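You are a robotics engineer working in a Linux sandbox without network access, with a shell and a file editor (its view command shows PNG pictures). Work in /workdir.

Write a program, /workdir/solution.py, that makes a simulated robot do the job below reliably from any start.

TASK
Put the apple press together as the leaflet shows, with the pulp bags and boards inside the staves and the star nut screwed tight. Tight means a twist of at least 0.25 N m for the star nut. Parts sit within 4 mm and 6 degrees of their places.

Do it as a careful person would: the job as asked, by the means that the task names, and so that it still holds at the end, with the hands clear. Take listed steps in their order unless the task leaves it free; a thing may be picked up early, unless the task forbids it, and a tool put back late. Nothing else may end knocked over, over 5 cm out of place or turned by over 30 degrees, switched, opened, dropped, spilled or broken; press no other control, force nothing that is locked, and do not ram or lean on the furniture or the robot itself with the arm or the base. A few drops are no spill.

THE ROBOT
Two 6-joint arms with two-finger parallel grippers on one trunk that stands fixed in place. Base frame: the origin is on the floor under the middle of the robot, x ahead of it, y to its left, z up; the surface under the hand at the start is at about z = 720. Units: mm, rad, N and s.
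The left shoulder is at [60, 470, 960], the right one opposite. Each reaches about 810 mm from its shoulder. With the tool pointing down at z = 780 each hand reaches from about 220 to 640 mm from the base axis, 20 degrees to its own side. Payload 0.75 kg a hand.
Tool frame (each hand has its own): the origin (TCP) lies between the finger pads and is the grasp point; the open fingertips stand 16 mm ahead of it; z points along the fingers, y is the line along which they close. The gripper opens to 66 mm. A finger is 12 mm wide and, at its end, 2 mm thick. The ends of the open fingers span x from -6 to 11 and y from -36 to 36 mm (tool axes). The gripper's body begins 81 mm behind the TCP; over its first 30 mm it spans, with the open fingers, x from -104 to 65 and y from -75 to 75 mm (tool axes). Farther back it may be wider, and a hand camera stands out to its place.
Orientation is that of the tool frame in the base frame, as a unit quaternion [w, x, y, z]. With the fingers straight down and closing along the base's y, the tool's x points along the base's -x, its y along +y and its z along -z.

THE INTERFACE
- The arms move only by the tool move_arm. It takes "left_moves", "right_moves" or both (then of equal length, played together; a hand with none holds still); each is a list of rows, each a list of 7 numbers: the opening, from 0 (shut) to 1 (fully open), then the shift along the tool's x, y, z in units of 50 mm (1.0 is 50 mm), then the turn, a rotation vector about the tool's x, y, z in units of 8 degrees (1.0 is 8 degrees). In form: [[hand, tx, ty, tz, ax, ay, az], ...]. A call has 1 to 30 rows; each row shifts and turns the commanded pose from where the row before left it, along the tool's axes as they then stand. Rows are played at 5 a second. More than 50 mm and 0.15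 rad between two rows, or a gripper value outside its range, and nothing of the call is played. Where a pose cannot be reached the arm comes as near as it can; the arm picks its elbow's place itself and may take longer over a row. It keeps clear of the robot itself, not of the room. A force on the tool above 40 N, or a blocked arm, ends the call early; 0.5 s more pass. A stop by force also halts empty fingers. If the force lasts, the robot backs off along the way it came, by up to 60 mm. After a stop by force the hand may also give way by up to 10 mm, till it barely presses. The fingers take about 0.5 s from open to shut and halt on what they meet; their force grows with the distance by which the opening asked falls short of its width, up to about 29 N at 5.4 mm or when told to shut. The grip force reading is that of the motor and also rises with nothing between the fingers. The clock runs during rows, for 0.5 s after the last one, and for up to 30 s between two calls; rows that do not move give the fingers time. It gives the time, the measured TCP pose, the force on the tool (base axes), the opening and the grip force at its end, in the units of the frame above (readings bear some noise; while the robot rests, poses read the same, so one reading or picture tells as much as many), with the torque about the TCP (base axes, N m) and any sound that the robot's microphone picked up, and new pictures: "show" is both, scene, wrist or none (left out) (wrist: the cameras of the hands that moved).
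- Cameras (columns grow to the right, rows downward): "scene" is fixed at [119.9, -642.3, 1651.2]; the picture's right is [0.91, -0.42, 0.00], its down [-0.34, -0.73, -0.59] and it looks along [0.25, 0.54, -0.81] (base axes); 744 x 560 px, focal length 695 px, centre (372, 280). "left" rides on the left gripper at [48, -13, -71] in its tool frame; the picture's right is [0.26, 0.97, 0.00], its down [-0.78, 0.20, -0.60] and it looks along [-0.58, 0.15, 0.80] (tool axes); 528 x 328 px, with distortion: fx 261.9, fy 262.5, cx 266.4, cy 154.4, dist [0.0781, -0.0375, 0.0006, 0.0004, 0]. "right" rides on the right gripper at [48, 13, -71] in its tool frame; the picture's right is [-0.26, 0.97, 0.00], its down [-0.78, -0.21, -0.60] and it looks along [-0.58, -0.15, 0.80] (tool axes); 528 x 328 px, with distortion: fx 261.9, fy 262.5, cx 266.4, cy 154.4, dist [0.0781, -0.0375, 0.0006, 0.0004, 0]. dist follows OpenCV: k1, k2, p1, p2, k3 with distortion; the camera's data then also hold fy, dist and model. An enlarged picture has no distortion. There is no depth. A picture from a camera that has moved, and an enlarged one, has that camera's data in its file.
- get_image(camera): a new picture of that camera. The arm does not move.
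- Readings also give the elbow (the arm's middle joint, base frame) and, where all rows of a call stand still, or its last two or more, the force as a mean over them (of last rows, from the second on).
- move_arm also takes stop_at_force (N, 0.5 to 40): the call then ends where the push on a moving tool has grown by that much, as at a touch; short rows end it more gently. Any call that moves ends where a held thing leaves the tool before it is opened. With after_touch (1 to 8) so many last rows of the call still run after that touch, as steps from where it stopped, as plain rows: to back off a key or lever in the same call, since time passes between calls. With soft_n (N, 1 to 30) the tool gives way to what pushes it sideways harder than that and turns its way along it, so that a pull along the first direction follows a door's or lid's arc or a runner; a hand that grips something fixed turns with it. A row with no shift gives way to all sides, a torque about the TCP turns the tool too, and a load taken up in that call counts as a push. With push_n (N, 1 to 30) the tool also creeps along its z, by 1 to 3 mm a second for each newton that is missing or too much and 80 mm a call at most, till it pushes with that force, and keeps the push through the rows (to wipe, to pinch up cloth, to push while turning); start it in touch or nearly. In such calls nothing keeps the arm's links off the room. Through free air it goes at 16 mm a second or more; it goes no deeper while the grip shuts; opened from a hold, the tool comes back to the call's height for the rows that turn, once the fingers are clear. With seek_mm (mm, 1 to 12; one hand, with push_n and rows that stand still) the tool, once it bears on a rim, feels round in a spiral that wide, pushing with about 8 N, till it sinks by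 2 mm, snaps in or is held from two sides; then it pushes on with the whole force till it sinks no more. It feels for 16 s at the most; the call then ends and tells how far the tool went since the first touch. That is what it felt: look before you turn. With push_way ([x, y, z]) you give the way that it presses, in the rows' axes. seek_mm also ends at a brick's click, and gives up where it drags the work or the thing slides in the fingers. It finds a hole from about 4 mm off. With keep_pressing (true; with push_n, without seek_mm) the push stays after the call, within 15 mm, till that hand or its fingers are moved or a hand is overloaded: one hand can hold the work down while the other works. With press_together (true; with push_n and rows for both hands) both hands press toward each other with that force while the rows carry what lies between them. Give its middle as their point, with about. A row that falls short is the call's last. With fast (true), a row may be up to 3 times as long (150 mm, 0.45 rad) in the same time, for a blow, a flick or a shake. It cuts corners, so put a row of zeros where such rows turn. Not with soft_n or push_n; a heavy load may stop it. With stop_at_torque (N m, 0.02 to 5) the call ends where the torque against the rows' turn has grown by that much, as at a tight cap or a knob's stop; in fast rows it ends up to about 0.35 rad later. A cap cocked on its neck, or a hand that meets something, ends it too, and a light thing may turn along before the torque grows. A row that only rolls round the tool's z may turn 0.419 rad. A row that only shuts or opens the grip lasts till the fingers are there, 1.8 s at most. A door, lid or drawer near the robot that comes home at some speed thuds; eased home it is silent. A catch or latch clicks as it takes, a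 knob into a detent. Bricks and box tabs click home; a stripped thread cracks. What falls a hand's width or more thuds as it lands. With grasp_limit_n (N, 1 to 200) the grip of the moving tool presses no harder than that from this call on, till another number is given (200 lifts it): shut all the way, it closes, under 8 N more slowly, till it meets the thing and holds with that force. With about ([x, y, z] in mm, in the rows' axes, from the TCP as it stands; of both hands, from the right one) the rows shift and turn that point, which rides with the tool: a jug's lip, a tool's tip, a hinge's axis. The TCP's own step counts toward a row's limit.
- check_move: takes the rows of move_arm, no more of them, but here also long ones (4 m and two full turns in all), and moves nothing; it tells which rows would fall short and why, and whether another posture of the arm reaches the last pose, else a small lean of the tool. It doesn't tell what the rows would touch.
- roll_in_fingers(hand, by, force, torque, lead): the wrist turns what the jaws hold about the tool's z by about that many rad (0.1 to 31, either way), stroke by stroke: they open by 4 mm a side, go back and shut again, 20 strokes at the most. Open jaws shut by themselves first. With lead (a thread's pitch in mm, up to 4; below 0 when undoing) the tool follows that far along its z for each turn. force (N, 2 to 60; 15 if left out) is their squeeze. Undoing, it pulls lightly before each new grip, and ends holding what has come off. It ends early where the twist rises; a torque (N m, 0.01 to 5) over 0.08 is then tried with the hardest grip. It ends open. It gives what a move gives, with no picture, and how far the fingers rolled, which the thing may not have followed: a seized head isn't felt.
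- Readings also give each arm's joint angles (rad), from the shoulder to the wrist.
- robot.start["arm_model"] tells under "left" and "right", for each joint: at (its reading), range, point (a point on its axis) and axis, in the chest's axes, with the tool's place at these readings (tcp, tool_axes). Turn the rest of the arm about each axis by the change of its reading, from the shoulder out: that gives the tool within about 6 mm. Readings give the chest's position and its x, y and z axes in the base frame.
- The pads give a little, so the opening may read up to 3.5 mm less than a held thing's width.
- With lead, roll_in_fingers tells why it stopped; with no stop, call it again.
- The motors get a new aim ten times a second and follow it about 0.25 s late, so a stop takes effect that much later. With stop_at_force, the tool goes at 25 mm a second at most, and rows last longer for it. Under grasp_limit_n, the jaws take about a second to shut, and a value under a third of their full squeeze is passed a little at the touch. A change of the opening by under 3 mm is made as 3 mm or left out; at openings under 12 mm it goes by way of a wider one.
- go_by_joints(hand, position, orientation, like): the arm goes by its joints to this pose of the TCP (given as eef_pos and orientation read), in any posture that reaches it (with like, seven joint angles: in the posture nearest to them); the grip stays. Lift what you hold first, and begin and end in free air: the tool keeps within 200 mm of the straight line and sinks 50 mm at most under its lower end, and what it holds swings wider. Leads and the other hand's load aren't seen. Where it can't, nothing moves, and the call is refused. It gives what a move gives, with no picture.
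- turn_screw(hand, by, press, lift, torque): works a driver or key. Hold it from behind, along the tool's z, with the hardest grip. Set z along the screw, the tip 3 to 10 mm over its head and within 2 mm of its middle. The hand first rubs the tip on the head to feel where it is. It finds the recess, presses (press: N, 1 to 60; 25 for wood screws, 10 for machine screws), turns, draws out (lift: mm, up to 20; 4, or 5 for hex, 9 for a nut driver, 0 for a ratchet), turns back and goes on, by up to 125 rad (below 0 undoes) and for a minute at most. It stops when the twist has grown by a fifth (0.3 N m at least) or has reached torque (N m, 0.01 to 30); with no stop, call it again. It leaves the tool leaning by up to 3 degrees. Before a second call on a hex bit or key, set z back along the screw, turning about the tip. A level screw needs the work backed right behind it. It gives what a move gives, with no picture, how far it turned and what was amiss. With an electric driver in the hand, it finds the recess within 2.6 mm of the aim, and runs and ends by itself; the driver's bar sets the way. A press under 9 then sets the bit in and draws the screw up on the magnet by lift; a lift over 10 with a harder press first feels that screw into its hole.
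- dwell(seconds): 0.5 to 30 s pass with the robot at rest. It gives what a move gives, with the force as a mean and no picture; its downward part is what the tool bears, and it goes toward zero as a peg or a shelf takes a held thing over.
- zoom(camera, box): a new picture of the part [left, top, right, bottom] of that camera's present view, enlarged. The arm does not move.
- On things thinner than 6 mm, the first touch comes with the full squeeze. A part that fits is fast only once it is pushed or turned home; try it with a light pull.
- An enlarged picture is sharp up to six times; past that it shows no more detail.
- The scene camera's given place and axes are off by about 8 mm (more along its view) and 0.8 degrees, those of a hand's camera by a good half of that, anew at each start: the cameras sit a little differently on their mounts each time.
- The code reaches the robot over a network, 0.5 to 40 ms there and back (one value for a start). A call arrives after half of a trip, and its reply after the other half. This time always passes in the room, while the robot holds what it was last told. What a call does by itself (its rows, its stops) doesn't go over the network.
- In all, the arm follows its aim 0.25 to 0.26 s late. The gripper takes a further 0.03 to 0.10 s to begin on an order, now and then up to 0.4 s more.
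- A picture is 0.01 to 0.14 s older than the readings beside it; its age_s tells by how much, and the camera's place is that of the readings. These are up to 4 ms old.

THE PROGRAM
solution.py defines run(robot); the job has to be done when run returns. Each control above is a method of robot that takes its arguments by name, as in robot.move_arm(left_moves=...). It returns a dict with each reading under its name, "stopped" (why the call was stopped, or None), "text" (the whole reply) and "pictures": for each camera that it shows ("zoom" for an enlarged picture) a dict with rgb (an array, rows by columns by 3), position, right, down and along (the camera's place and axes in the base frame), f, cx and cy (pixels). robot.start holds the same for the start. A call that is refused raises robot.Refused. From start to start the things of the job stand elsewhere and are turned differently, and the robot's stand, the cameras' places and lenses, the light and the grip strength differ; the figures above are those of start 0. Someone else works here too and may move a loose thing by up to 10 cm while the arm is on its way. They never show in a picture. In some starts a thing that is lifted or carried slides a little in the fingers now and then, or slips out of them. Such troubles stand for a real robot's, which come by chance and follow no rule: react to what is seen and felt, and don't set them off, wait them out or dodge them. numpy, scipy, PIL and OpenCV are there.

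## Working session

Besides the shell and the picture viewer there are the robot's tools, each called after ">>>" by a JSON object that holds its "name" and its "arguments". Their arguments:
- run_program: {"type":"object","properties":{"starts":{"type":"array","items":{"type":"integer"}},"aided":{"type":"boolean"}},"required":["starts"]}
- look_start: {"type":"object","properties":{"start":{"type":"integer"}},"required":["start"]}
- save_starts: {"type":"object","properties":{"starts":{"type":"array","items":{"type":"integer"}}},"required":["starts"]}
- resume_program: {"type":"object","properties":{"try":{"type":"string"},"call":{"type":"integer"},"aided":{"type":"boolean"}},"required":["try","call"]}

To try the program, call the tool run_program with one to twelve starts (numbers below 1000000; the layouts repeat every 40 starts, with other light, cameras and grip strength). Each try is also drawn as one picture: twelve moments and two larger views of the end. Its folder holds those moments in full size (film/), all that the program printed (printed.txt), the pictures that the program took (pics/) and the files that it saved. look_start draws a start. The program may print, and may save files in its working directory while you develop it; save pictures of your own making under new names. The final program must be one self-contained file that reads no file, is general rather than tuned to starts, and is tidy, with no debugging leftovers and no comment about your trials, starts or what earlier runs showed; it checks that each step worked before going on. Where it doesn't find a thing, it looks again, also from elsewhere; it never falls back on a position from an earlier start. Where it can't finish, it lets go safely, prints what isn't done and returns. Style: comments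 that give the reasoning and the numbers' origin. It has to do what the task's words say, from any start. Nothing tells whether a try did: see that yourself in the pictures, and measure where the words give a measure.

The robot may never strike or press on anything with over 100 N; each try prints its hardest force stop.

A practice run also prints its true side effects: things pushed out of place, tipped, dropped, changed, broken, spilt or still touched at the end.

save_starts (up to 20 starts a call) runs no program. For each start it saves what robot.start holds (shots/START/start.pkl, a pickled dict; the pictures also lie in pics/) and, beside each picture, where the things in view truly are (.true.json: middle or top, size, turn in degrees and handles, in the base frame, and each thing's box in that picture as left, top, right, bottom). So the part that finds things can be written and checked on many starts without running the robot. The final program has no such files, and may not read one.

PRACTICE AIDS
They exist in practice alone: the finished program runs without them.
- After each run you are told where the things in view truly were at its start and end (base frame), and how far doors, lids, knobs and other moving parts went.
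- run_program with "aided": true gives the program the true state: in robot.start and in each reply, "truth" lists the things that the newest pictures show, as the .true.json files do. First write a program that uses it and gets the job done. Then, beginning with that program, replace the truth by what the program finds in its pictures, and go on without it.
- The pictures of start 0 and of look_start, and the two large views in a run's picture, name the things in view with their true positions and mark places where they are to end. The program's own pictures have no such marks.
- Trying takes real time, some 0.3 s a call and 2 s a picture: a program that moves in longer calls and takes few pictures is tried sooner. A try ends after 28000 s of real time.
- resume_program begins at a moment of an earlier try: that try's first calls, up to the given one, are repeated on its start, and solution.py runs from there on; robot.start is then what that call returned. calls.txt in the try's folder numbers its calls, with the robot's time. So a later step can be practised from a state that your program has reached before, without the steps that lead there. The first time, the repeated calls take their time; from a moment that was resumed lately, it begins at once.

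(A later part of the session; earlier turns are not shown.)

View /tmp/v.png

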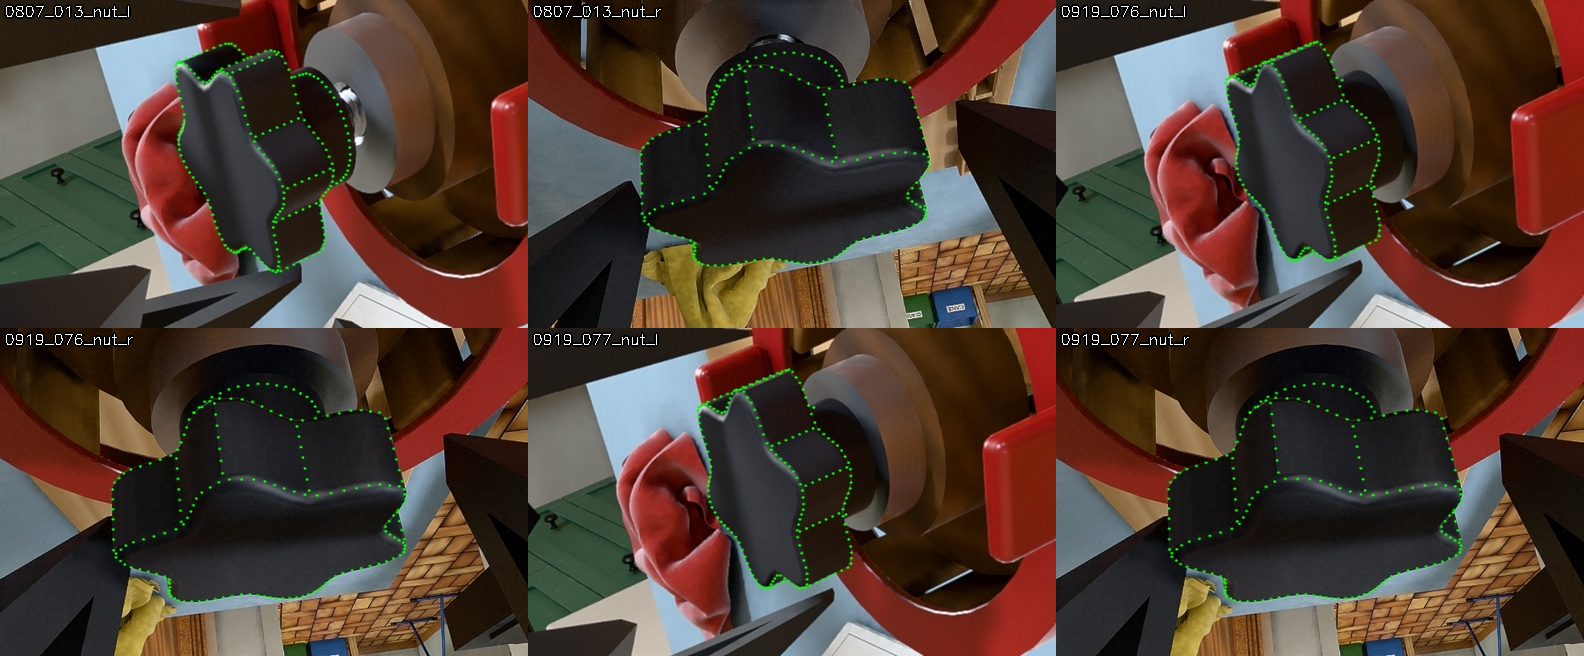

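```bash
cd /workdir; wc -l src/*.py; ls runs | tail -5
```

```text
    99 src/p10_geometry.py
   165 src/p15_bodies.py
    73 src/p20_kinematics.py
   122 src/p30_shapes.py
   125 src/p40_belief.py
   293 src/p45_pictures.py
   225 src/p50_arm.py
   157 src/p60_cell.py
    74 src/p65_search.py
   155 src/p70_grasps.py
   332 src/p72_survey.py
   138 src/p74_plans.py
   258 src/p75_hands.py
   127 src/p90_job.py
  2343 total
033_start0
034_start0
035_start0
036_start0
037_start0
```

```bash
cd /workdir; cat src/p90_job.py
```

```text
# --------------------------------------------------------------------- job

NUT_DOWN = 171.5        # the washer's top, over the table
TWIST = 0.35            # N m.  The task asks 0.25; the stop counts only what is beyond the joints' friction.


class Job(Hands):
    """The leaflet's steps, each part checked in its place before the next."""

    def held(self):
        return [arm.load for arm in self.arms if arm.load]

    def find_again(self, thing):
        """Look for a thing that was moved or has fallen: where it was, then near there, then all over the table."""
        x, y, _ = centre(thing)
        arm = thing.holder
        thing.put(thing.T, spread(4, 4))
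        thing.seat = None
        if arm:
            arm.load = None
            self.let_go(arm, arm.gripped + 8)
        elif not self.confirm([thing]):
            return
        self.things.remove(thing)
        near = np.clip([x - 140, x + 140, y - 140, y + 140], WORK_AREA[[0, 0, 2, 2]], WORK_AREA[[1, 1, 3, 3]])
        for region in (near, WORK_AREA):
            if not self.hunt([thing], self.cover(region, 3), region):
                return
        raise Stuck(f"a {thing.kind.name} was lost")

    def attempt(self, step, *arguments):
        """Try a step.  If it is cut short, make sure again of where things are and return None."""
        try:
            try:
                return step(*arguments)
            except Interrupted as stop:
                arm = stop.arm
                if arm.dropped:
                    raise Lost(arm.load)
                if arm.load:
                    arm.glide(shift(z=25) @ arm.tool, gain=0)
                else:
                    self.let_go(arm, arm.width + 8)
        except Lost as lost:
            self.find_again(lost.thing)
        return None

    def move_once(self, seat, things, detour, leeway):
        """One transfer towards a seat.  Returns the thing if it was put down, else None."""
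        transfer = self.plan(seat, self.held() or things, detour)
        thing = transfer.source.thing
        if not (thing.holder or self.take(transfer)):
            return None
        if not self.deliver(transfer, leeway if transfer.target.seat else (10, 2.5)):
            return None
        if not self.look(thing, [spread(0.5, 0.5), spread(4, 4), spread(8, 12)]):
            raise Lost(thing)
        return thing

    def fill(self, seat):
        things, detour = self.loose(seat.kind), DETOUR
        for attempt in range(12):
            # The task allows 4 mm and 6 degrees; at first, half of that is kept for what the cameras may miss.
            leeway = np.array([2.0, 3.2]) * (1 + attempt / 15)
            moved = self.attempt(self.move_once, seat, things, detour, leeway)
            for thing in self.loose(seat.kind):
                if not thing.holder and (misfit(thing, self.pan.T @ seat.local) < leeway + 0.5).all():
                    thing.seat = seat
                    return
            if moved:
                things, detour = [moved], 3 * detour
        raise Stuck(f"a {seat.kind.name} would not go into its place")

    # The nut.

    def follow_nut(self, nut):
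        """See how far round and down the nut is.  Returns its height over the washer."""
        self.check_pan()
        if not self.look(nut, [spread((0.2, 0.2, 0.5), (0.2, 0.2, 3)), spread((1, 1, 2), (2, 2, 15))]):
            raise Lost(nut)
        return nut.T[2, 3] - TABLE - NUT_DOWN

    def screw(self, nut):
        """Stroke by stroke, with the hand leaning as far as its reach demands.  Returns whether the nut got tight."""
        berths = [Berth(self, nut, nut.T, [], 8.5, toll, stroke=stroke) for toll, stroke in STROKES]
        grip = Transfer(self.arms, [(berth, Held(nut, berth.grasps)) for berth in berths])
        if not grip:
            raise Stuck("no hand can turn the nut")
        arm, stroke, tight = grip.arm, grip.source.stroke, False
        self.watch(arm, samples(nut), self.sweep(arm, nut.T @ grip.grasp, stroke), nut)
        if not self.reach(grip):
            return False
        start = nut.T
        # The thread is 4 1/4 turns long.  A nut that has slipped round is taken anew.
        for _ in range(round(6 * 2 * math.pi / stroke)):
            height, tool = self.follow_nut(nut), nut.T @ grip.grasp
            if apart(arm.tool, tool)[1] > 8 or apart(nut.T, start)[1] > 15 or not arm.pinch(grip.width):
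                break
            try:
                self.wind(arm, shift(z=-1) @ tool, stroke, gain=0, stop_at_torque=TWIST)
            except Interrupted as stop:
                tight = "torque" in str(stop) and height < 3.5
            turned = wrap(heading(tool @ inv(arm.tool)) - stroke / 2) + stroke / 2
            nut.put(self.wound(nut.T, turned) @ turn(Z, stroke), spread((0.5, 0.5, 1), (0.5, 0.5, 2)))
            arm.set_opening(FULL_OPENING)
            if turned < stroke - rad(6) or tight:
                break
            self.wind(arm, shift(z=-PITCH * stroke / (2 * math.pi)) @ self.wound(tool, stroke), -stroke, gain=0.3)
        self.let_go(arm, FULL_OPENING)
        return tight

    def tighten(self):
        for _ in range(8):
            nut = self.all_of(NUT)[0]
            if not nut.seat:
                self.fill(NUT_SEAT)
            if self.attempt(self.screw, nut):
                return
        raise Stuck("the nut would not come tight")

    def work(self):
        for step in STEPS:
            for seat in self.order([s for s in step if all(t.seat is not s for t in self.things)]):
                self.fill(seat)
        self.tighten()
```

```bash
cd /workdir; cat src/p10_geometry.py src/p15_bodies.py src/p20_kinematics.py
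```

```text
import copy
import math
from functools import cached_property
import numpy as np
import cv2
from scipy import ndimage
from scipy.spatial.transform import Rotation

# ---------------------------------------------------------------- geometry
# A pose is a 4 x 4 matrix, in mm.  Angles are in rad unless a name says deg.

X, Y, Z = np.eye(3)
rad = math.radians


def unit(v):
    return np.asarray(v, float) / np.linalg.norm(v)


def rot(v):
    """Rotation matrix of a rotation vector."""
    x, y, z = (float(c) for c in v)
    a = math.sqrt(x * x + y * y + z * z)
    if a < 1e-12:
        return np.eye(3)
    k = np.array([[0, -z, y], [z, 0, -x], [-y, x, 0]]) / a
    return np.eye(3) + math.sin(a) * k + (1 - math.cos(a)) * k @ k


def rotvec(R):
    return Rotation.from_matrix(R[:3, :3]).as_rotvec()


def pose(p=(0, 0, 0), R=None):
    T = np.eye(4)
    T[:3, 3] = p
    if R is not None:
        T[:3, :3] = R
    return T


def shift(x=0.0, y=0.0, z=0.0):
    return pose((x, y, z))


def turn(axis, angle):
    return pose(R=rot(axis * angle))


def inv(T):
    return pose(-T[:3, :3].T @ T[:3, 3], T[:3, :3].T)


def apply(T, points):
    return np.asarray(points, float) @ T[:3, :3].T + T[:3, 3]


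def nudged(T, d):
    """T shifted by d[:3] and turned by d[3:] about its own origin, in the outer axes."""
    return pose(T[:3, 3] + d[:3], rot(d[3:]) @ T[:3, :3])


def difference(A, B):
    """The six numbers that nudge B onto A."""
    return np.r_[A[:3, 3] - B[:3, 3], rotvec(A[:3, :3] @ B[:3, :3].T)]


def apart(A, B):
    """Distance (mm) and angle (degrees) between two poses."""
    d = difference(A, B)
    return np.linalg.norm(d[:3]), math.degrees(np.linalg.norm(d[3:]))


def heading(T):
    return math.atan2(T[1, 0], T[0, 0])


def lean(T):
    """Degrees between a pose's z axis and the vertical."""
    return math.degrees(math.acos(np.clip(T[2, 2], -1, 1)))


def wrap(angle, period=2 * math.pi):
    return (angle + period / 2) % period - period / 2


def skew(v):
    return np.array([[0, -v[2], v[1]], [v[2], 0, -v[0]], [-v[1], v[0], 0]])


def adjoint(T):
    """Takes a small motion (shift, turn) in a pose's own axes to the same motion about the outer origin."""
    R = T[:3, :3]
    return np.block([[R, skew(T[:3, 3]) @ R], [np.zeros((3, 3)), R]])


def moved(T, d):
    """T after the small motion d (shift, turn) in its own axes."""
    return T @ pose(d[:3], rot(d[3:6]))


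# ------------------------------------------------------------------ bodies

def loft(rings, closed=False):
    """Four-cornered faces between successive rings of points (each counterclockwise, bottom up)."""
    a = np.array(rings, float)
    if not closed:
        first, last = (np.broadcast_to(r.mean(0), r.shape)[None] for r in (a[0], a[-1]))
        a = np.concatenate([first, a, last])
    else:
        a = np.concatenate([a, a[:1]])
    b = np.roll(a, -1, 1)
    return np.stack([a[:-1], b[:-1], b[1:], a[1:]], 2).reshape(-1, 4, 3)


def ring(outline, z):
    outline = np.asarray(outline, float)
    return np.c_[outline, np.full(len(outline), z)]


def circle(r, n=32):
    a = np.arange(n) * 2 * math.pi / n
    return r * np.c_[np.cos(a), np.sin(a)]


def oblong(x0, x1, y0, y1):
    return np.array([[x1, y0], [x1, y1], [x0, y1], [x0, y0]], float)


def rectangle(dx, dy):
    return oblong(-dx / 2, dx / 2, -dy / 2, dy / 2)


def lathe(profile, n=32, closed=False):
    return loft([ring(circle(r, n), z) for r, z in profile], closed)


def prism(outline, z0, z1):
    return loft([ring(outline, z0), ring(outline, z1)])


def box(x0, x1, y0, y1, z0, z1):
    return prism(oblong(x0, x1, y0, y1), z0, z1)


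def face_normals(quads):
    """Unit normals of the faces that have an area, and which those are."""
    normals = np.cross(quads[:, 2] - quads[:, 0], quads[:, 3] - quads[:, 1])
    size = np.linalg.norm(normals, axis=1)
    return normals[size > 1e-6] / size[size > 1e-6, None], size > 1e-6


class Mesh:
    """What a camera sees of a rigid thing: its faces, and points along its edges with the two faces at each.

    Its sharp edges are in truth rounded off with the radius `rounding`.  Those inside its outline are often
    faint, so they count only for the share `relief`.
    """

    def __init__(self, *solids, spacing=3.0, rounding=0.0, relief=0.6):
        quads, self.relief = np.concatenate(solids), relief
        self.normals, real = face_normals(quads)
        self.quads = quads[real]
        owner = np.concatenate([np.full(len(s), k) for k, s in enumerate(solids)])[real]
        self.corners = np.unique(self.quads.reshape(-1, 3), axis=0)
        self.middle = (self.corners.min(0) + self.corners.max(0)) / 2
        self.radius = np.linalg.norm(self.corners - self.middle, axis=1).max()
        waiting, samples = {}, []
        for face, quad in enumerate(np.round(self.quads, 4) + 0.0):
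            for a, b in zip(quad, np.roll(quad, -1, 0)):
                other = waiting.pop((owner[face], b.tobytes(), a.tobytes()), None)
                length = np.linalg.norm(b - a)
                if other is None:
                    waiting[owner[face], a.tobytes(), b.tobytes()] = face
                elif length > 0.3 and self.normals[face] @ self.normals[other] < 0.9999:
                    n = max(1, round(length / spacing))
                    samples += [[*(a + (b - a) * (k + 0.5) / n), *((b - a) / length), length / n,
                                 *self.normals[face], *self.normals[other]] for k in range(n)]
        s = np.array(samples)
        self.points, self.tangents, self.lengths = s[:, :3], s[:, 3:6], s[:, 6]
        self.side_a, self.side_b = s[:, 7:10], s[:, 10:]
        # Faces that meet at under 32 degrees stand for a smooth surface: they show only as an outline.
        self.sharp = (self.side_a * self.side_b).sum(1) < 0.85
        both = self.side_a + self.side_b
        self.outward = both / (np.linalg.norm(both, axis=1, keepdims=True) + 1e-9)
        self.rounding = rounding * self.sharp[:, None]
        self.cores = self.points - self.rounding * both / np.maximum((both ** 2).sum(1, keepdims=True) / 2, 0.5)

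    def edges_from(self, eye):
        """Indices of the edge points that face an eye, and whether each lies on the outline."""
        a, b = (((eye - self.points) * side).sum(1) > 0 for side in (self.side_a, self.side_b))
        shown = np.flatnonzero((a != b) | (self.sharp & a))
        return shown, (a != b)[shown]

    def rounded(self, index, outer, eye):
        """Where those edge points seem to be: an outline runs where the view grazes the rounding."""
        grazing = np.cross(self.tangents[index], self.points[index] - eye)
        grazing *= (np.sign((grazing * self.outward[index]).sum(1)) / (np.linalg.norm(grazing, axis=1) + 1e-9))[:, None]
        return self.cores[index] + self.rounding[index] * np.where(outer[:, None], grazing, self.outward[index])


def hidden(points, bodies):
    """Which points (seen from the origin) lie behind a face of one of the (body, pose) pairs."""
    out = np.zeros(len(points), bool)
    rays = points.astype(np.float32)
    lengths = np.linalg.norm(points, axis=1)
    for body, T in bodies:
        middle = apply(T, body.middle)
        along = np.clip(points @ middle / lengths, 0, lengths)
        near = np.flatnonzero((middle @ middle - 2 * along * (points @ middle) / lengths + along ** 2
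                               < body.radius ** 2) & ~out)
        if len(near):
            quads, normals = apply(T, body.quads), body.normals @ T[:3, :3].T
            level = (normals * quads[:, 0]).sum(1)
            quads, normals, level = (a[level < 0] for a in (quads, normals, level))
            sides = np.cross(np.roll(quads, -1, 1), quads).astype(np.float32)
            hit = normals.astype(np.float32) @ rays[near].T < (level - 0.15)[:, None]
            for k in range(4):
                hit &= sides[:, k] @ rays[near].T >= 0
            out[near] = hit.any(0)
    return out


def directions(vectors, most):
    """Up to `most` distinct directions among the vectors, the longest first."""
    kept = []
    for v in sorted(vectors, key=lambda v: -v @ v):
        if v @ v > 1e-6 and len(kept) < most and all(abs(unit(v) @ k) < 0.999 for k in kept):
            kept.append(unit(v))
    return np.array(kept)


class Solid(Mesh):
    """A convex piece of a thing or of the robot, for working out clearances."""

    def __init__(self, quads):
        super().__init__(quads, spacing=1000.0)
        self.axes = directions(self.normals, 30)
        self.edges = directions(self.tangents * self.lengths[:, None], 7)


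class Placed:
    """Solids at their poses, with upright boxes round them to pass over the distant ones quickly."""

    def __init__(self, pairs):
        self.pairs = pairs
        self.corners = [apply(T, s.corners) for s, T in pairs]
        self.low = np.array([c.min(0) for c in self.corners]).reshape(-1, 3)
        self.high = np.array([c.max(0) for c in self.corners]).reshape(-1, 3)

    def gap(self, other, enough):
        """The least distance to another set (below 0: overlap), or `enough` if it is more than that."""
        boxes = np.maximum(self.low[:, None] - other.high, other.low - self.high[:, None]).max(2)
        for i, j in zip(*np.nonzero(boxes < enough)):
            (a, A), (b, B) = self.pairs[i], other.pairs[j]
            # Two convex solids are parted along a face's normal or across two edges, if at all.
            u, v = a.edges @ A[:3, :3].T, b.edges @ B[:3, :3].T
            across = (u[:, None, [1, 2, 0]] * v[:, [2, 0, 1]] - u[:, None, [2, 0, 1]] * v[:, [1, 2, 0]]).reshape(-1, 3)
            across /= np.sqrt((across ** 2).sum(1, keepdims=True)) + 1e-9
            axes = np.concatenate([a.axes @ A[:3, :3].T, b.axes @ B[:3, :3].T, across]).T
            p, q = self.corners[i] @ axes, other.corners[j] @ axes
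            parted = np.maximum(p.min(0) - q.max(0), q.min(0) - p.max(0))[(axes ** 2).sum(0) > 0.9].max()
            enough = min(enough, max(parted, boxes[i, j]))
        return enough


# -------------------------------------------------------------- kinematics
# Link lengths and ranges are those of robot.start["arm_model"], turned back to zero angles.
# Joints: waist, shoulder, elbow, forearm roll, wrist pitch, tool roll.  The left arm's three
# roll axes point the other way; `sign` is -1 for it and +1 for the right arm.

LINKS = np.array([[0, 0, 0], [0, 0, 0], [59.55, 0, 300], [0, 0, 200], [0, 0, 100], [0, 0, 104.7]])
TCP_BEYOND_ROLL = 95.0
WRIST_TO_TCP = 199.7
Q_LOW = np.array([-1.9, -1.2, 0.42, -2.6, 0.22, -2.93])     # inside the ranges, and off the stretched
Q_HIGH = np.array([1.9, 1.17, 2.9, 2.6, 2.1, 2.93])         # elbow and the straight wrist
# (link, kg, centre of mass): typical of this class of arm; only the proportions matter.
MASSES = [(1, 0.79, (21, 0, 226)), (2, 0.32, (0, 0, 106)), (3, 0.41, (0, 0, 51)),
          (4, 0.12, (-10, 0, 47)), (5, 0.84, (-17, 0, 5))]


def shoulder(sign):
    return np.array([60.0, -470.0 * sign, 960.0])


def link_frames(sign, q):
    """Poses of the six links and, last, of the tool, for angles of shape (..., 6)."""
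    q = np.asarray(q, float)
    T = pose(shoulder(sign))
    frames = []
    for j in range(6):
        a, b, angle = (0, 1, sign * q[..., j]) if j in (0, 3, 5) else (2, 0, q[..., j])
        step = np.tile(pose(LINKS[j]), q.shape[:-1] + (1, 1))
        step[..., a, a] = step[..., b, b] = np.cos(angle)
        step[..., b, a] = np.sin(angle)
        step[..., a, b] = -np.sin(angle)
        T = T @ step
        frames.append(T)
    return frames + [T @ shift(z=TCP_BEYOND_ROLL)]


def forward(sign, q):
    return link_frames(sign, q)[-1]


def joint_twists(sign, q):
    """6 x 6: the tool's twist about the base origin (shift, turn) for a unit turn of each joint."""
    frames = link_frames(sign, q)
    axes = [sign * F[:3, 2] if j in (0, 3, 5) else F[:3, 1] for j, F in enumerate(frames[:6])]
    return np.array([np.r_[skew(F[:3, 3]) @ a, a] for F, a in zip(frames, axes)]).T


def weight_torques(sign, q):
    """Torque (N m) of the arm's own weight about each joint."""
    frames, twists = link_frames(sign, q), joint_twists(sign, q)
    torques = np.zeros(6)
    for link, kg, centre in MASSES:
        x, y, _ = apply(frames[link], centre)
        torques[:link + 1] -= 9.81e-3 * kg * (twists[2] + y * twists[3] - x * twists[4])[:link + 1]
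    return torques


def inverse(sign, T):
    """Joint angles (elbow up, wrist bent down) for tool poses of shape (..., 4, 4)."""
    w = T[..., :3, 3] - WRIST_TO_TCP * T[..., :3, 2] - shoulder(sign)
    upper, crank = math.hypot(59.55, 300), math.atan2(59.55, 300)
    bend = np.arccos(np.clip(((w ** 2).sum(-1) - upper ** 2 - 300 ** 2) / (600 * upper), -1, 1))
    q = np.zeros(w.shape[:-1] + (6,))
    q[..., 0] = sign * np.arctan2(w[..., 1], w[..., 0])
    q[..., 1] = (np.arctan2(np.hypot(w[..., 0], w[..., 1]), w[..., 2]) - crank
                 - np.arctan2(300 * np.sin(bend), upper + 300 * np.cos(bend)))
    q[..., 2] = bend + crank
    M = np.swapaxes(link_frames(sign, q)[2][..., :3, :3], -1, -2) @ T[..., :3, :3]
    q[..., 3] = sign * np.arctan2(M[..., 1, 2], M[..., 0, 2])
    q[..., 4] = np.arccos(np.clip(M[..., 2, 2], -1, 1))
    q[..., 5] = sign * np.arctan2(M[..., 2, 1], -M[..., 2, 0])
    return q
```

```bash
cd /workdir; cat src/p30_shapes.py src/p40_belief.py
```

```text
# ------------------------------------------------------------------ shapes
# Sizes are those of the parts themselves, measured in calibrated close-up pictures.  A part's origin
# is the middle of its underside as it stands in the finished press (the pan's: on the table).

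TABLE = 720.0           # table top, from the robot's description
BOARD_TOP = 729.0       # the parts are laid out on and beside two 9 mm work boards
FLOOR = 30.0            # the pan's floor, over the table
POCKET_RADIUS = 61.0    # twelve pockets, every 30 degrees from the rib
POCKET_TOP = 48.5
SPINDLE_TOP = 180.0
STAVE_LENGTH = 120.0
PITCH = 2.0             # of the spindle's thread


class Kind:
    """A sort of thing: its look (mesh, colour), the convex solids that it fills, and the ways it can lie.

    Each of `rests` is (turn about x, turn about z before that, turn after which it looks the same), in degrees.
    """

    def __init__(self, name, colour, rests, faces, solids=None, **look):
        self.name, self.colour = name, colour
        self.mesh = Mesh(*faces, **look)
        self.solids = [Solid(s) for s in (faces if solids is None else solids)]
        self.rests = []
        for over, round_z, period in rests:
            T = turn(X, rad(over)) @ turn(Z, rad(round_z))
            x, y, _ = apply(T, self.mesh.middle)
            self.rests.append((shift(-x, -y, -apply(T, self.mesh.corners)[:, 2].min()) @ T, rad(period)))


def half_round(r, flat, n):
    a = np.linspace(math.asin(flat / r), math.pi - math.asin(flat / r), n)
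    return r * np.c_[np.cos(a), np.sin(a)]


def bored_disc(r, height):
    return lathe([(r, 0), (r, height), (8.7, height), (6.7, height - 2), (6.7, 0)], 32, closed=True)


def fence(inner, outer, z0, z1):
    return loft([ring(outer, z0), ring(outer, z1), ring(inner, z1), ring(inner, z0)], closed=True)


def pan_kind():
    """Its rib lies along x and its spout points along -y; what is drawn of it looks the same every 30 degrees."""
    pocket = fence(rectangle(10.5, 22.5), rectangle(17.5, 29.6), FLOOR, POCKET_TOP)
    faces = [lathe([(87, 24), (91.2, 45.8), (90.7, 45.8), (84.5, FLOOR)], 48),
             lathe([(6, FLOOR), (6, SPINDLE_TOP - 1), (5, SPINDLE_TOP)], 16)]
    faces += [apply(turn(Z, rad(30 * k)) @ shift(POCKET_RADIUS), pocket) for k in range(12)]
    solids = [lathe([(94, 0), (94, POCKET_TOP)], 16), lathe([(6.2, FLOOR), (6.2, SPINDLE_TOP)], 12),
              box(-8, 8, -116, -90, 0, 40)]
    return Kind("pan", "red", [(0, 0, 30)], faces, solids)


LUGS = [box(x - 3.5, x + 3.5, -12.5, 12.5, 20, 45) for x in (66, -66)]


def hoop_kind():
    """A skirt that goes round the staves, a rim that lies on them, and two lugs on its x axis."""
    band = lathe([(72.5, 0), (72.5, 20), (55, 20), (55, 17), (69, 17), (69, 0)], 48, closed=True)
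    sectors = [apply(turn(Z, rad(30 * k)), prism([[73, -19.5], [73, 19.5], [54, 14.5], [54, -14.5]], 0, 20))
               for k in range(12)]
    return Kind("hoop", "red", [(0, 0, 180)], [band] + LUGS, sectors + LUGS)


def nut_kind():
    a = np.arange(36) * rad(10)
    star = ((24.5 + 3.7 * np.cos(6 * a)) * np.array([np.cos(a), np.sin(a)])).T
    hub = lathe([(14, 0), (14, 14)], 16)
    return Kind("nut", "black", [(0, 0, 60), (180, 0, 60), (90, 0, 360), (53, 0, 360)],
                [prism(star, 14, 28), hub], [prism(star[::6], 14, 28), hub], spacing=2.0, relief=0.15)


PAN, HOOP, NUT = pan_kind(), hoop_kind(), nut_kind()
STAVE = Kind("stave", "oak", [(90, 90, 180), (90, 0, 180)], [box(-5, 5, -11, 11, 0, STAVE_LENGTH)], spacing=2.5, rounding=1.5)
BAG = Kind("bag", "cream", [(0, 0, 360), (90, 0, 180)], [prism(half_round(50, 9, 21), 0, 85)],
           [prism(half_round(50, 9, 11), 0, 85)], rounding=4.0)
BOARD = Kind("board", "oak", [(0, 0, 360)], [prism(half_round(52, 8, 21), 0, 16)],
             [prism(half_round(52, 8, 11), 0, 16)], rounding=1.2)
BLOCK = Kind("block", "walnut", [(0, 0, 1), (90, 0, 180)], [bored_disc(28, 28.5)], [prism(circle(28, 16), 0, 28.5)])
WASHER = Kind("washer", "grey", [(0, 0, 1)], [bored_disc(21, 12)], [prism(circle(21, 16), 0, 12)])

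# The staves wait in two rows of six sockets.
SOCKETS = [shift(x, y) for x in (-31, 31) for y in range(-110, 111, 44)]
RACK = Kind("rack", "oak", [(0, 0, 180)], [apply(T, STAVE.mesh.quads) for T in SOCKETS], spacing=5.0, rounding=1.5)
TRAY = Kind("rack's board", "beech", [], [apply(T, fence(rectangle(13, 26), rectangle(19, 32), 0, 10)) for T in SOCKETS],
            [box(-60, 250, -135, 135, TABLE - BOARD_TOP, 0), box(-41, -21, -127, 127, 0, 11),
             box(21, 41, -127, 127, 0, 11)], spacing=6.0)
MAT = Kind("work board", "beech", [(0, 0, 90)], [prism(rectangle(270, 270), 0, BOARD_TOP - TABLE)], spacing=6.0)
# An A3 card that leans back by 30 degrees on a foot.
LEAFLET = Kind("leaflet", "white", [(0, 0, 360)],
               [loft([ring(oblong(x - 2, x + 2, -211, 211), z) for x, z in ((0, 0), (147, 257))])],
               [loft([ring(oblong(-4, 195, -214, 214), 0), ring(oblong(143, 153, -214, 214), 260)])], spacing=10.0)


def finger(side):
    sections = [(-75, -21, 21, 6, 27), (-43, -27, 27, 5, 27), (16, -2, 8, 0, 1.5)]     # z, x from, to, y from, to
    return Solid(loft([ring(oblong(x0, x1, *sorted((side * y0, side * y1))), z) for z, x0, x1, y0, y1 in sections]))


FULL_OPENING = 66.0
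FINGERS = [finger(1), finger(-1)]
# In the tool's axes: the fingers' rail, the gripper's body, and the housings on either side of it.
PALM = [Solid(b) for b in (box(-20, 20, -75, 75, -100, -73), box(-40, 30, -38, 38, -175, -90),
                           box(-118, -30, -24, 24, -140, -92))]
CAMERA_HOUSING = Solid(box(20, 63, -27, 27, -100, -72))
# In the axes of the links: turret, upper arm, the two halves of the forearm, wrist.
LIMBS = [Solid(b) for b in (box(-50, 50, -62, 62, -127, 35), box(-30, 75, -52, 52, 0, 325),
                            box(-30, 30, -50, 50, -20, 200), box(-30, 30, -38, 38, 0, 115),
                            box(-25, 25, -36, 36, -20, 50))]


def hand_solids(T, opening):
    fingers = [(f, T @ shift(y=side * opening / 2)) for f, side in zip(FINGERS, (1, -1))]
    return fingers + [(s, T) for s in PALM + [CAMERA_HOUSING]]


def arm_solids(frames, opening):
    return hand_solids(frames[-1], opening) + list(zip(LIMBS[1:], frames[1:]))


# ------------------------------------------------------------------ belief
# The arms and cameras are some millimetres and degrees from where they read, anew at each start, while a
# stave has under a millimetre of play in its pocket.  So one Kalman filter holds the errors of both arms,
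# all three cameras and every thing, and each picture of anything known corrects them all.

class Belief:
    """Covariance of all errors.  Each owner keeps its own values and takes corrections by correct()."""

    def __init__(self):
        self.P = np.zeros((0, 0))
        self.owners = []

    def join(self, owner, spread):
        n = len(self.P)
        self.P = np.pad(self.P, (0, len(spread)))
        self.owners.append(owner)
        block = slice(n, n + len(spread))
        self.restart(block, np.diag(np.square(spread)))
        return block

    def restart(self, block, covariance):
        self.P[block, :] = self.P[:, block] = 0
        self.P[block, block] = covariance

    def fade(self, block, keep, spread):
        """Keep so much of what is known of these errors; the rest is drawn anew."""
        self.P[block, :] *= keep[:, None]
        self.P[:, block] *= keep
        self.P[block, block] += np.diag(np.square(spread) * (1 - keep ** 2))

    def learn(self, A, noise, H, b):
        """Take in evidence (information H, gradient b) on the quantities A @ errors + noise."""
        PA = self.P @ A.T
        gain = PA @ np.linalg.inv(np.eye(len(b)) + H @ (A @ PA + noise))
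        self.P -= gain @ H @ PA.T
        self.P = (self.P + self.P.T) / 2
        correction = gain @ b
        for owner in self.owners:
            owner.correct(correction[owner.block])


def spread(mm, deg):
    """Six standard deviations, from one or three each for shift and turn."""
    return np.r_[np.broadcast_to(mm, 3), np.radians(np.broadcast_to(deg, 3))]


class Thing:
    """A thing in the room, or in a hand (then `local` is its pose in that hand's axes)."""

    def __init__(self, belief, kind, T, doubt):
        self.belief, self.kind, self.local, self.holder = belief, kind, T, None
        self.block = belief.join(self, doubt)
        self.seat = None

    @property
    def T(self):
        return self.local if self.holder is None else self.holder.tool @ self.local

    def correct(self, d):
        self.local = moved(self.local, d)

    def put(self, T, doubt, holder=None):
        """Believe it anew at T, give or take `doubt` (six deviations in its own axes, about its middle)."""
        self.holder = holder
        self.local = T if holder is None else inv(holder.tool) @ T
        self.belief.restart(self.block, 0)
        self.loosen(doubt, shift(*self.kind.mesh.middle))

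    def relabel(self, S):
        """Move its axes by S, as between two poses in which it looks the same."""
        A, P = adjoint(inv(S)), self.belief.P
        self.local = self.local @ S
        P[self.block] = A @ P[self.block]
        P[:, self.block] = P[:, self.block] @ A.T

    def loosen(self, doubt, about, along=()):
        """Allow that it has moved by `doubt` in the frame `about` (in its own axes), and those things with it."""
        A = np.zeros((len(self.belief.P), 6))
        for thing in (self, *along):
            A[thing.block] = adjoint(inv(thing.T) @ self.T @ about) * doubt
        self.belief.P += A @ A.T

    def twist(self):
        """How its motion about the base origin depends on the errors."""
        A = np.zeros((6, len(self.belief.P))) if self.holder is None else self.holder.twist()
        A[:, self.block] = adjoint(self.T)
        return A

    def solids(self, T=None):
        T = self.T if T is None else T
        return [(s, T) for s in self.kind.solids]


def camera_pose(picture):
    u, _, v = np.linalg.svd(np.array([picture["right"], picture["down"], picture["along"]], float).T)
    return pose(picture["position"], u @ v)


class Camera:
    """The scene camera, or that of an arm (then `mount` is its pose in the tool's axes)."""

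    def __init__(self, belief, name, picture, arm=None):
        self.belief, self.name, self.arm = belief, name, arm
        self.mount = camera_pose(picture) if arm is None else inv(arm.tool) @ camera_pose(picture)
        self.f, self.centre = picture["f"], np.array([picture["cx"], picture["cy"]], float)
        self.size = np.array(picture["rgb"].shape[1::-1])
        self.scale, self.cast = 0.0, None
        # The mounts' errors as the robot's description gives them, and a little on the focal length.
        self.doubt = np.r_[spread((8, 8, 14), 0.9) if arm is None else spread((3.5, 3.5, 7), 0.4), 0.003]
        self.block = belief.join(self, self.doubt)

    @property
    def T(self):
        return self.mount if self.arm is None else self.arm.tool @ self.mount

    def correct(self, d):
        self.mount = moved(self.mount, d)
        self.scale += d[6]

    def twist(self):
        A = np.zeros((6, len(self.belief.P))) if self.arm is None else self.arm.twist()
        A[:, self.block.start:self.block.stop - 1] = adjoint(self.T)
        return A
```

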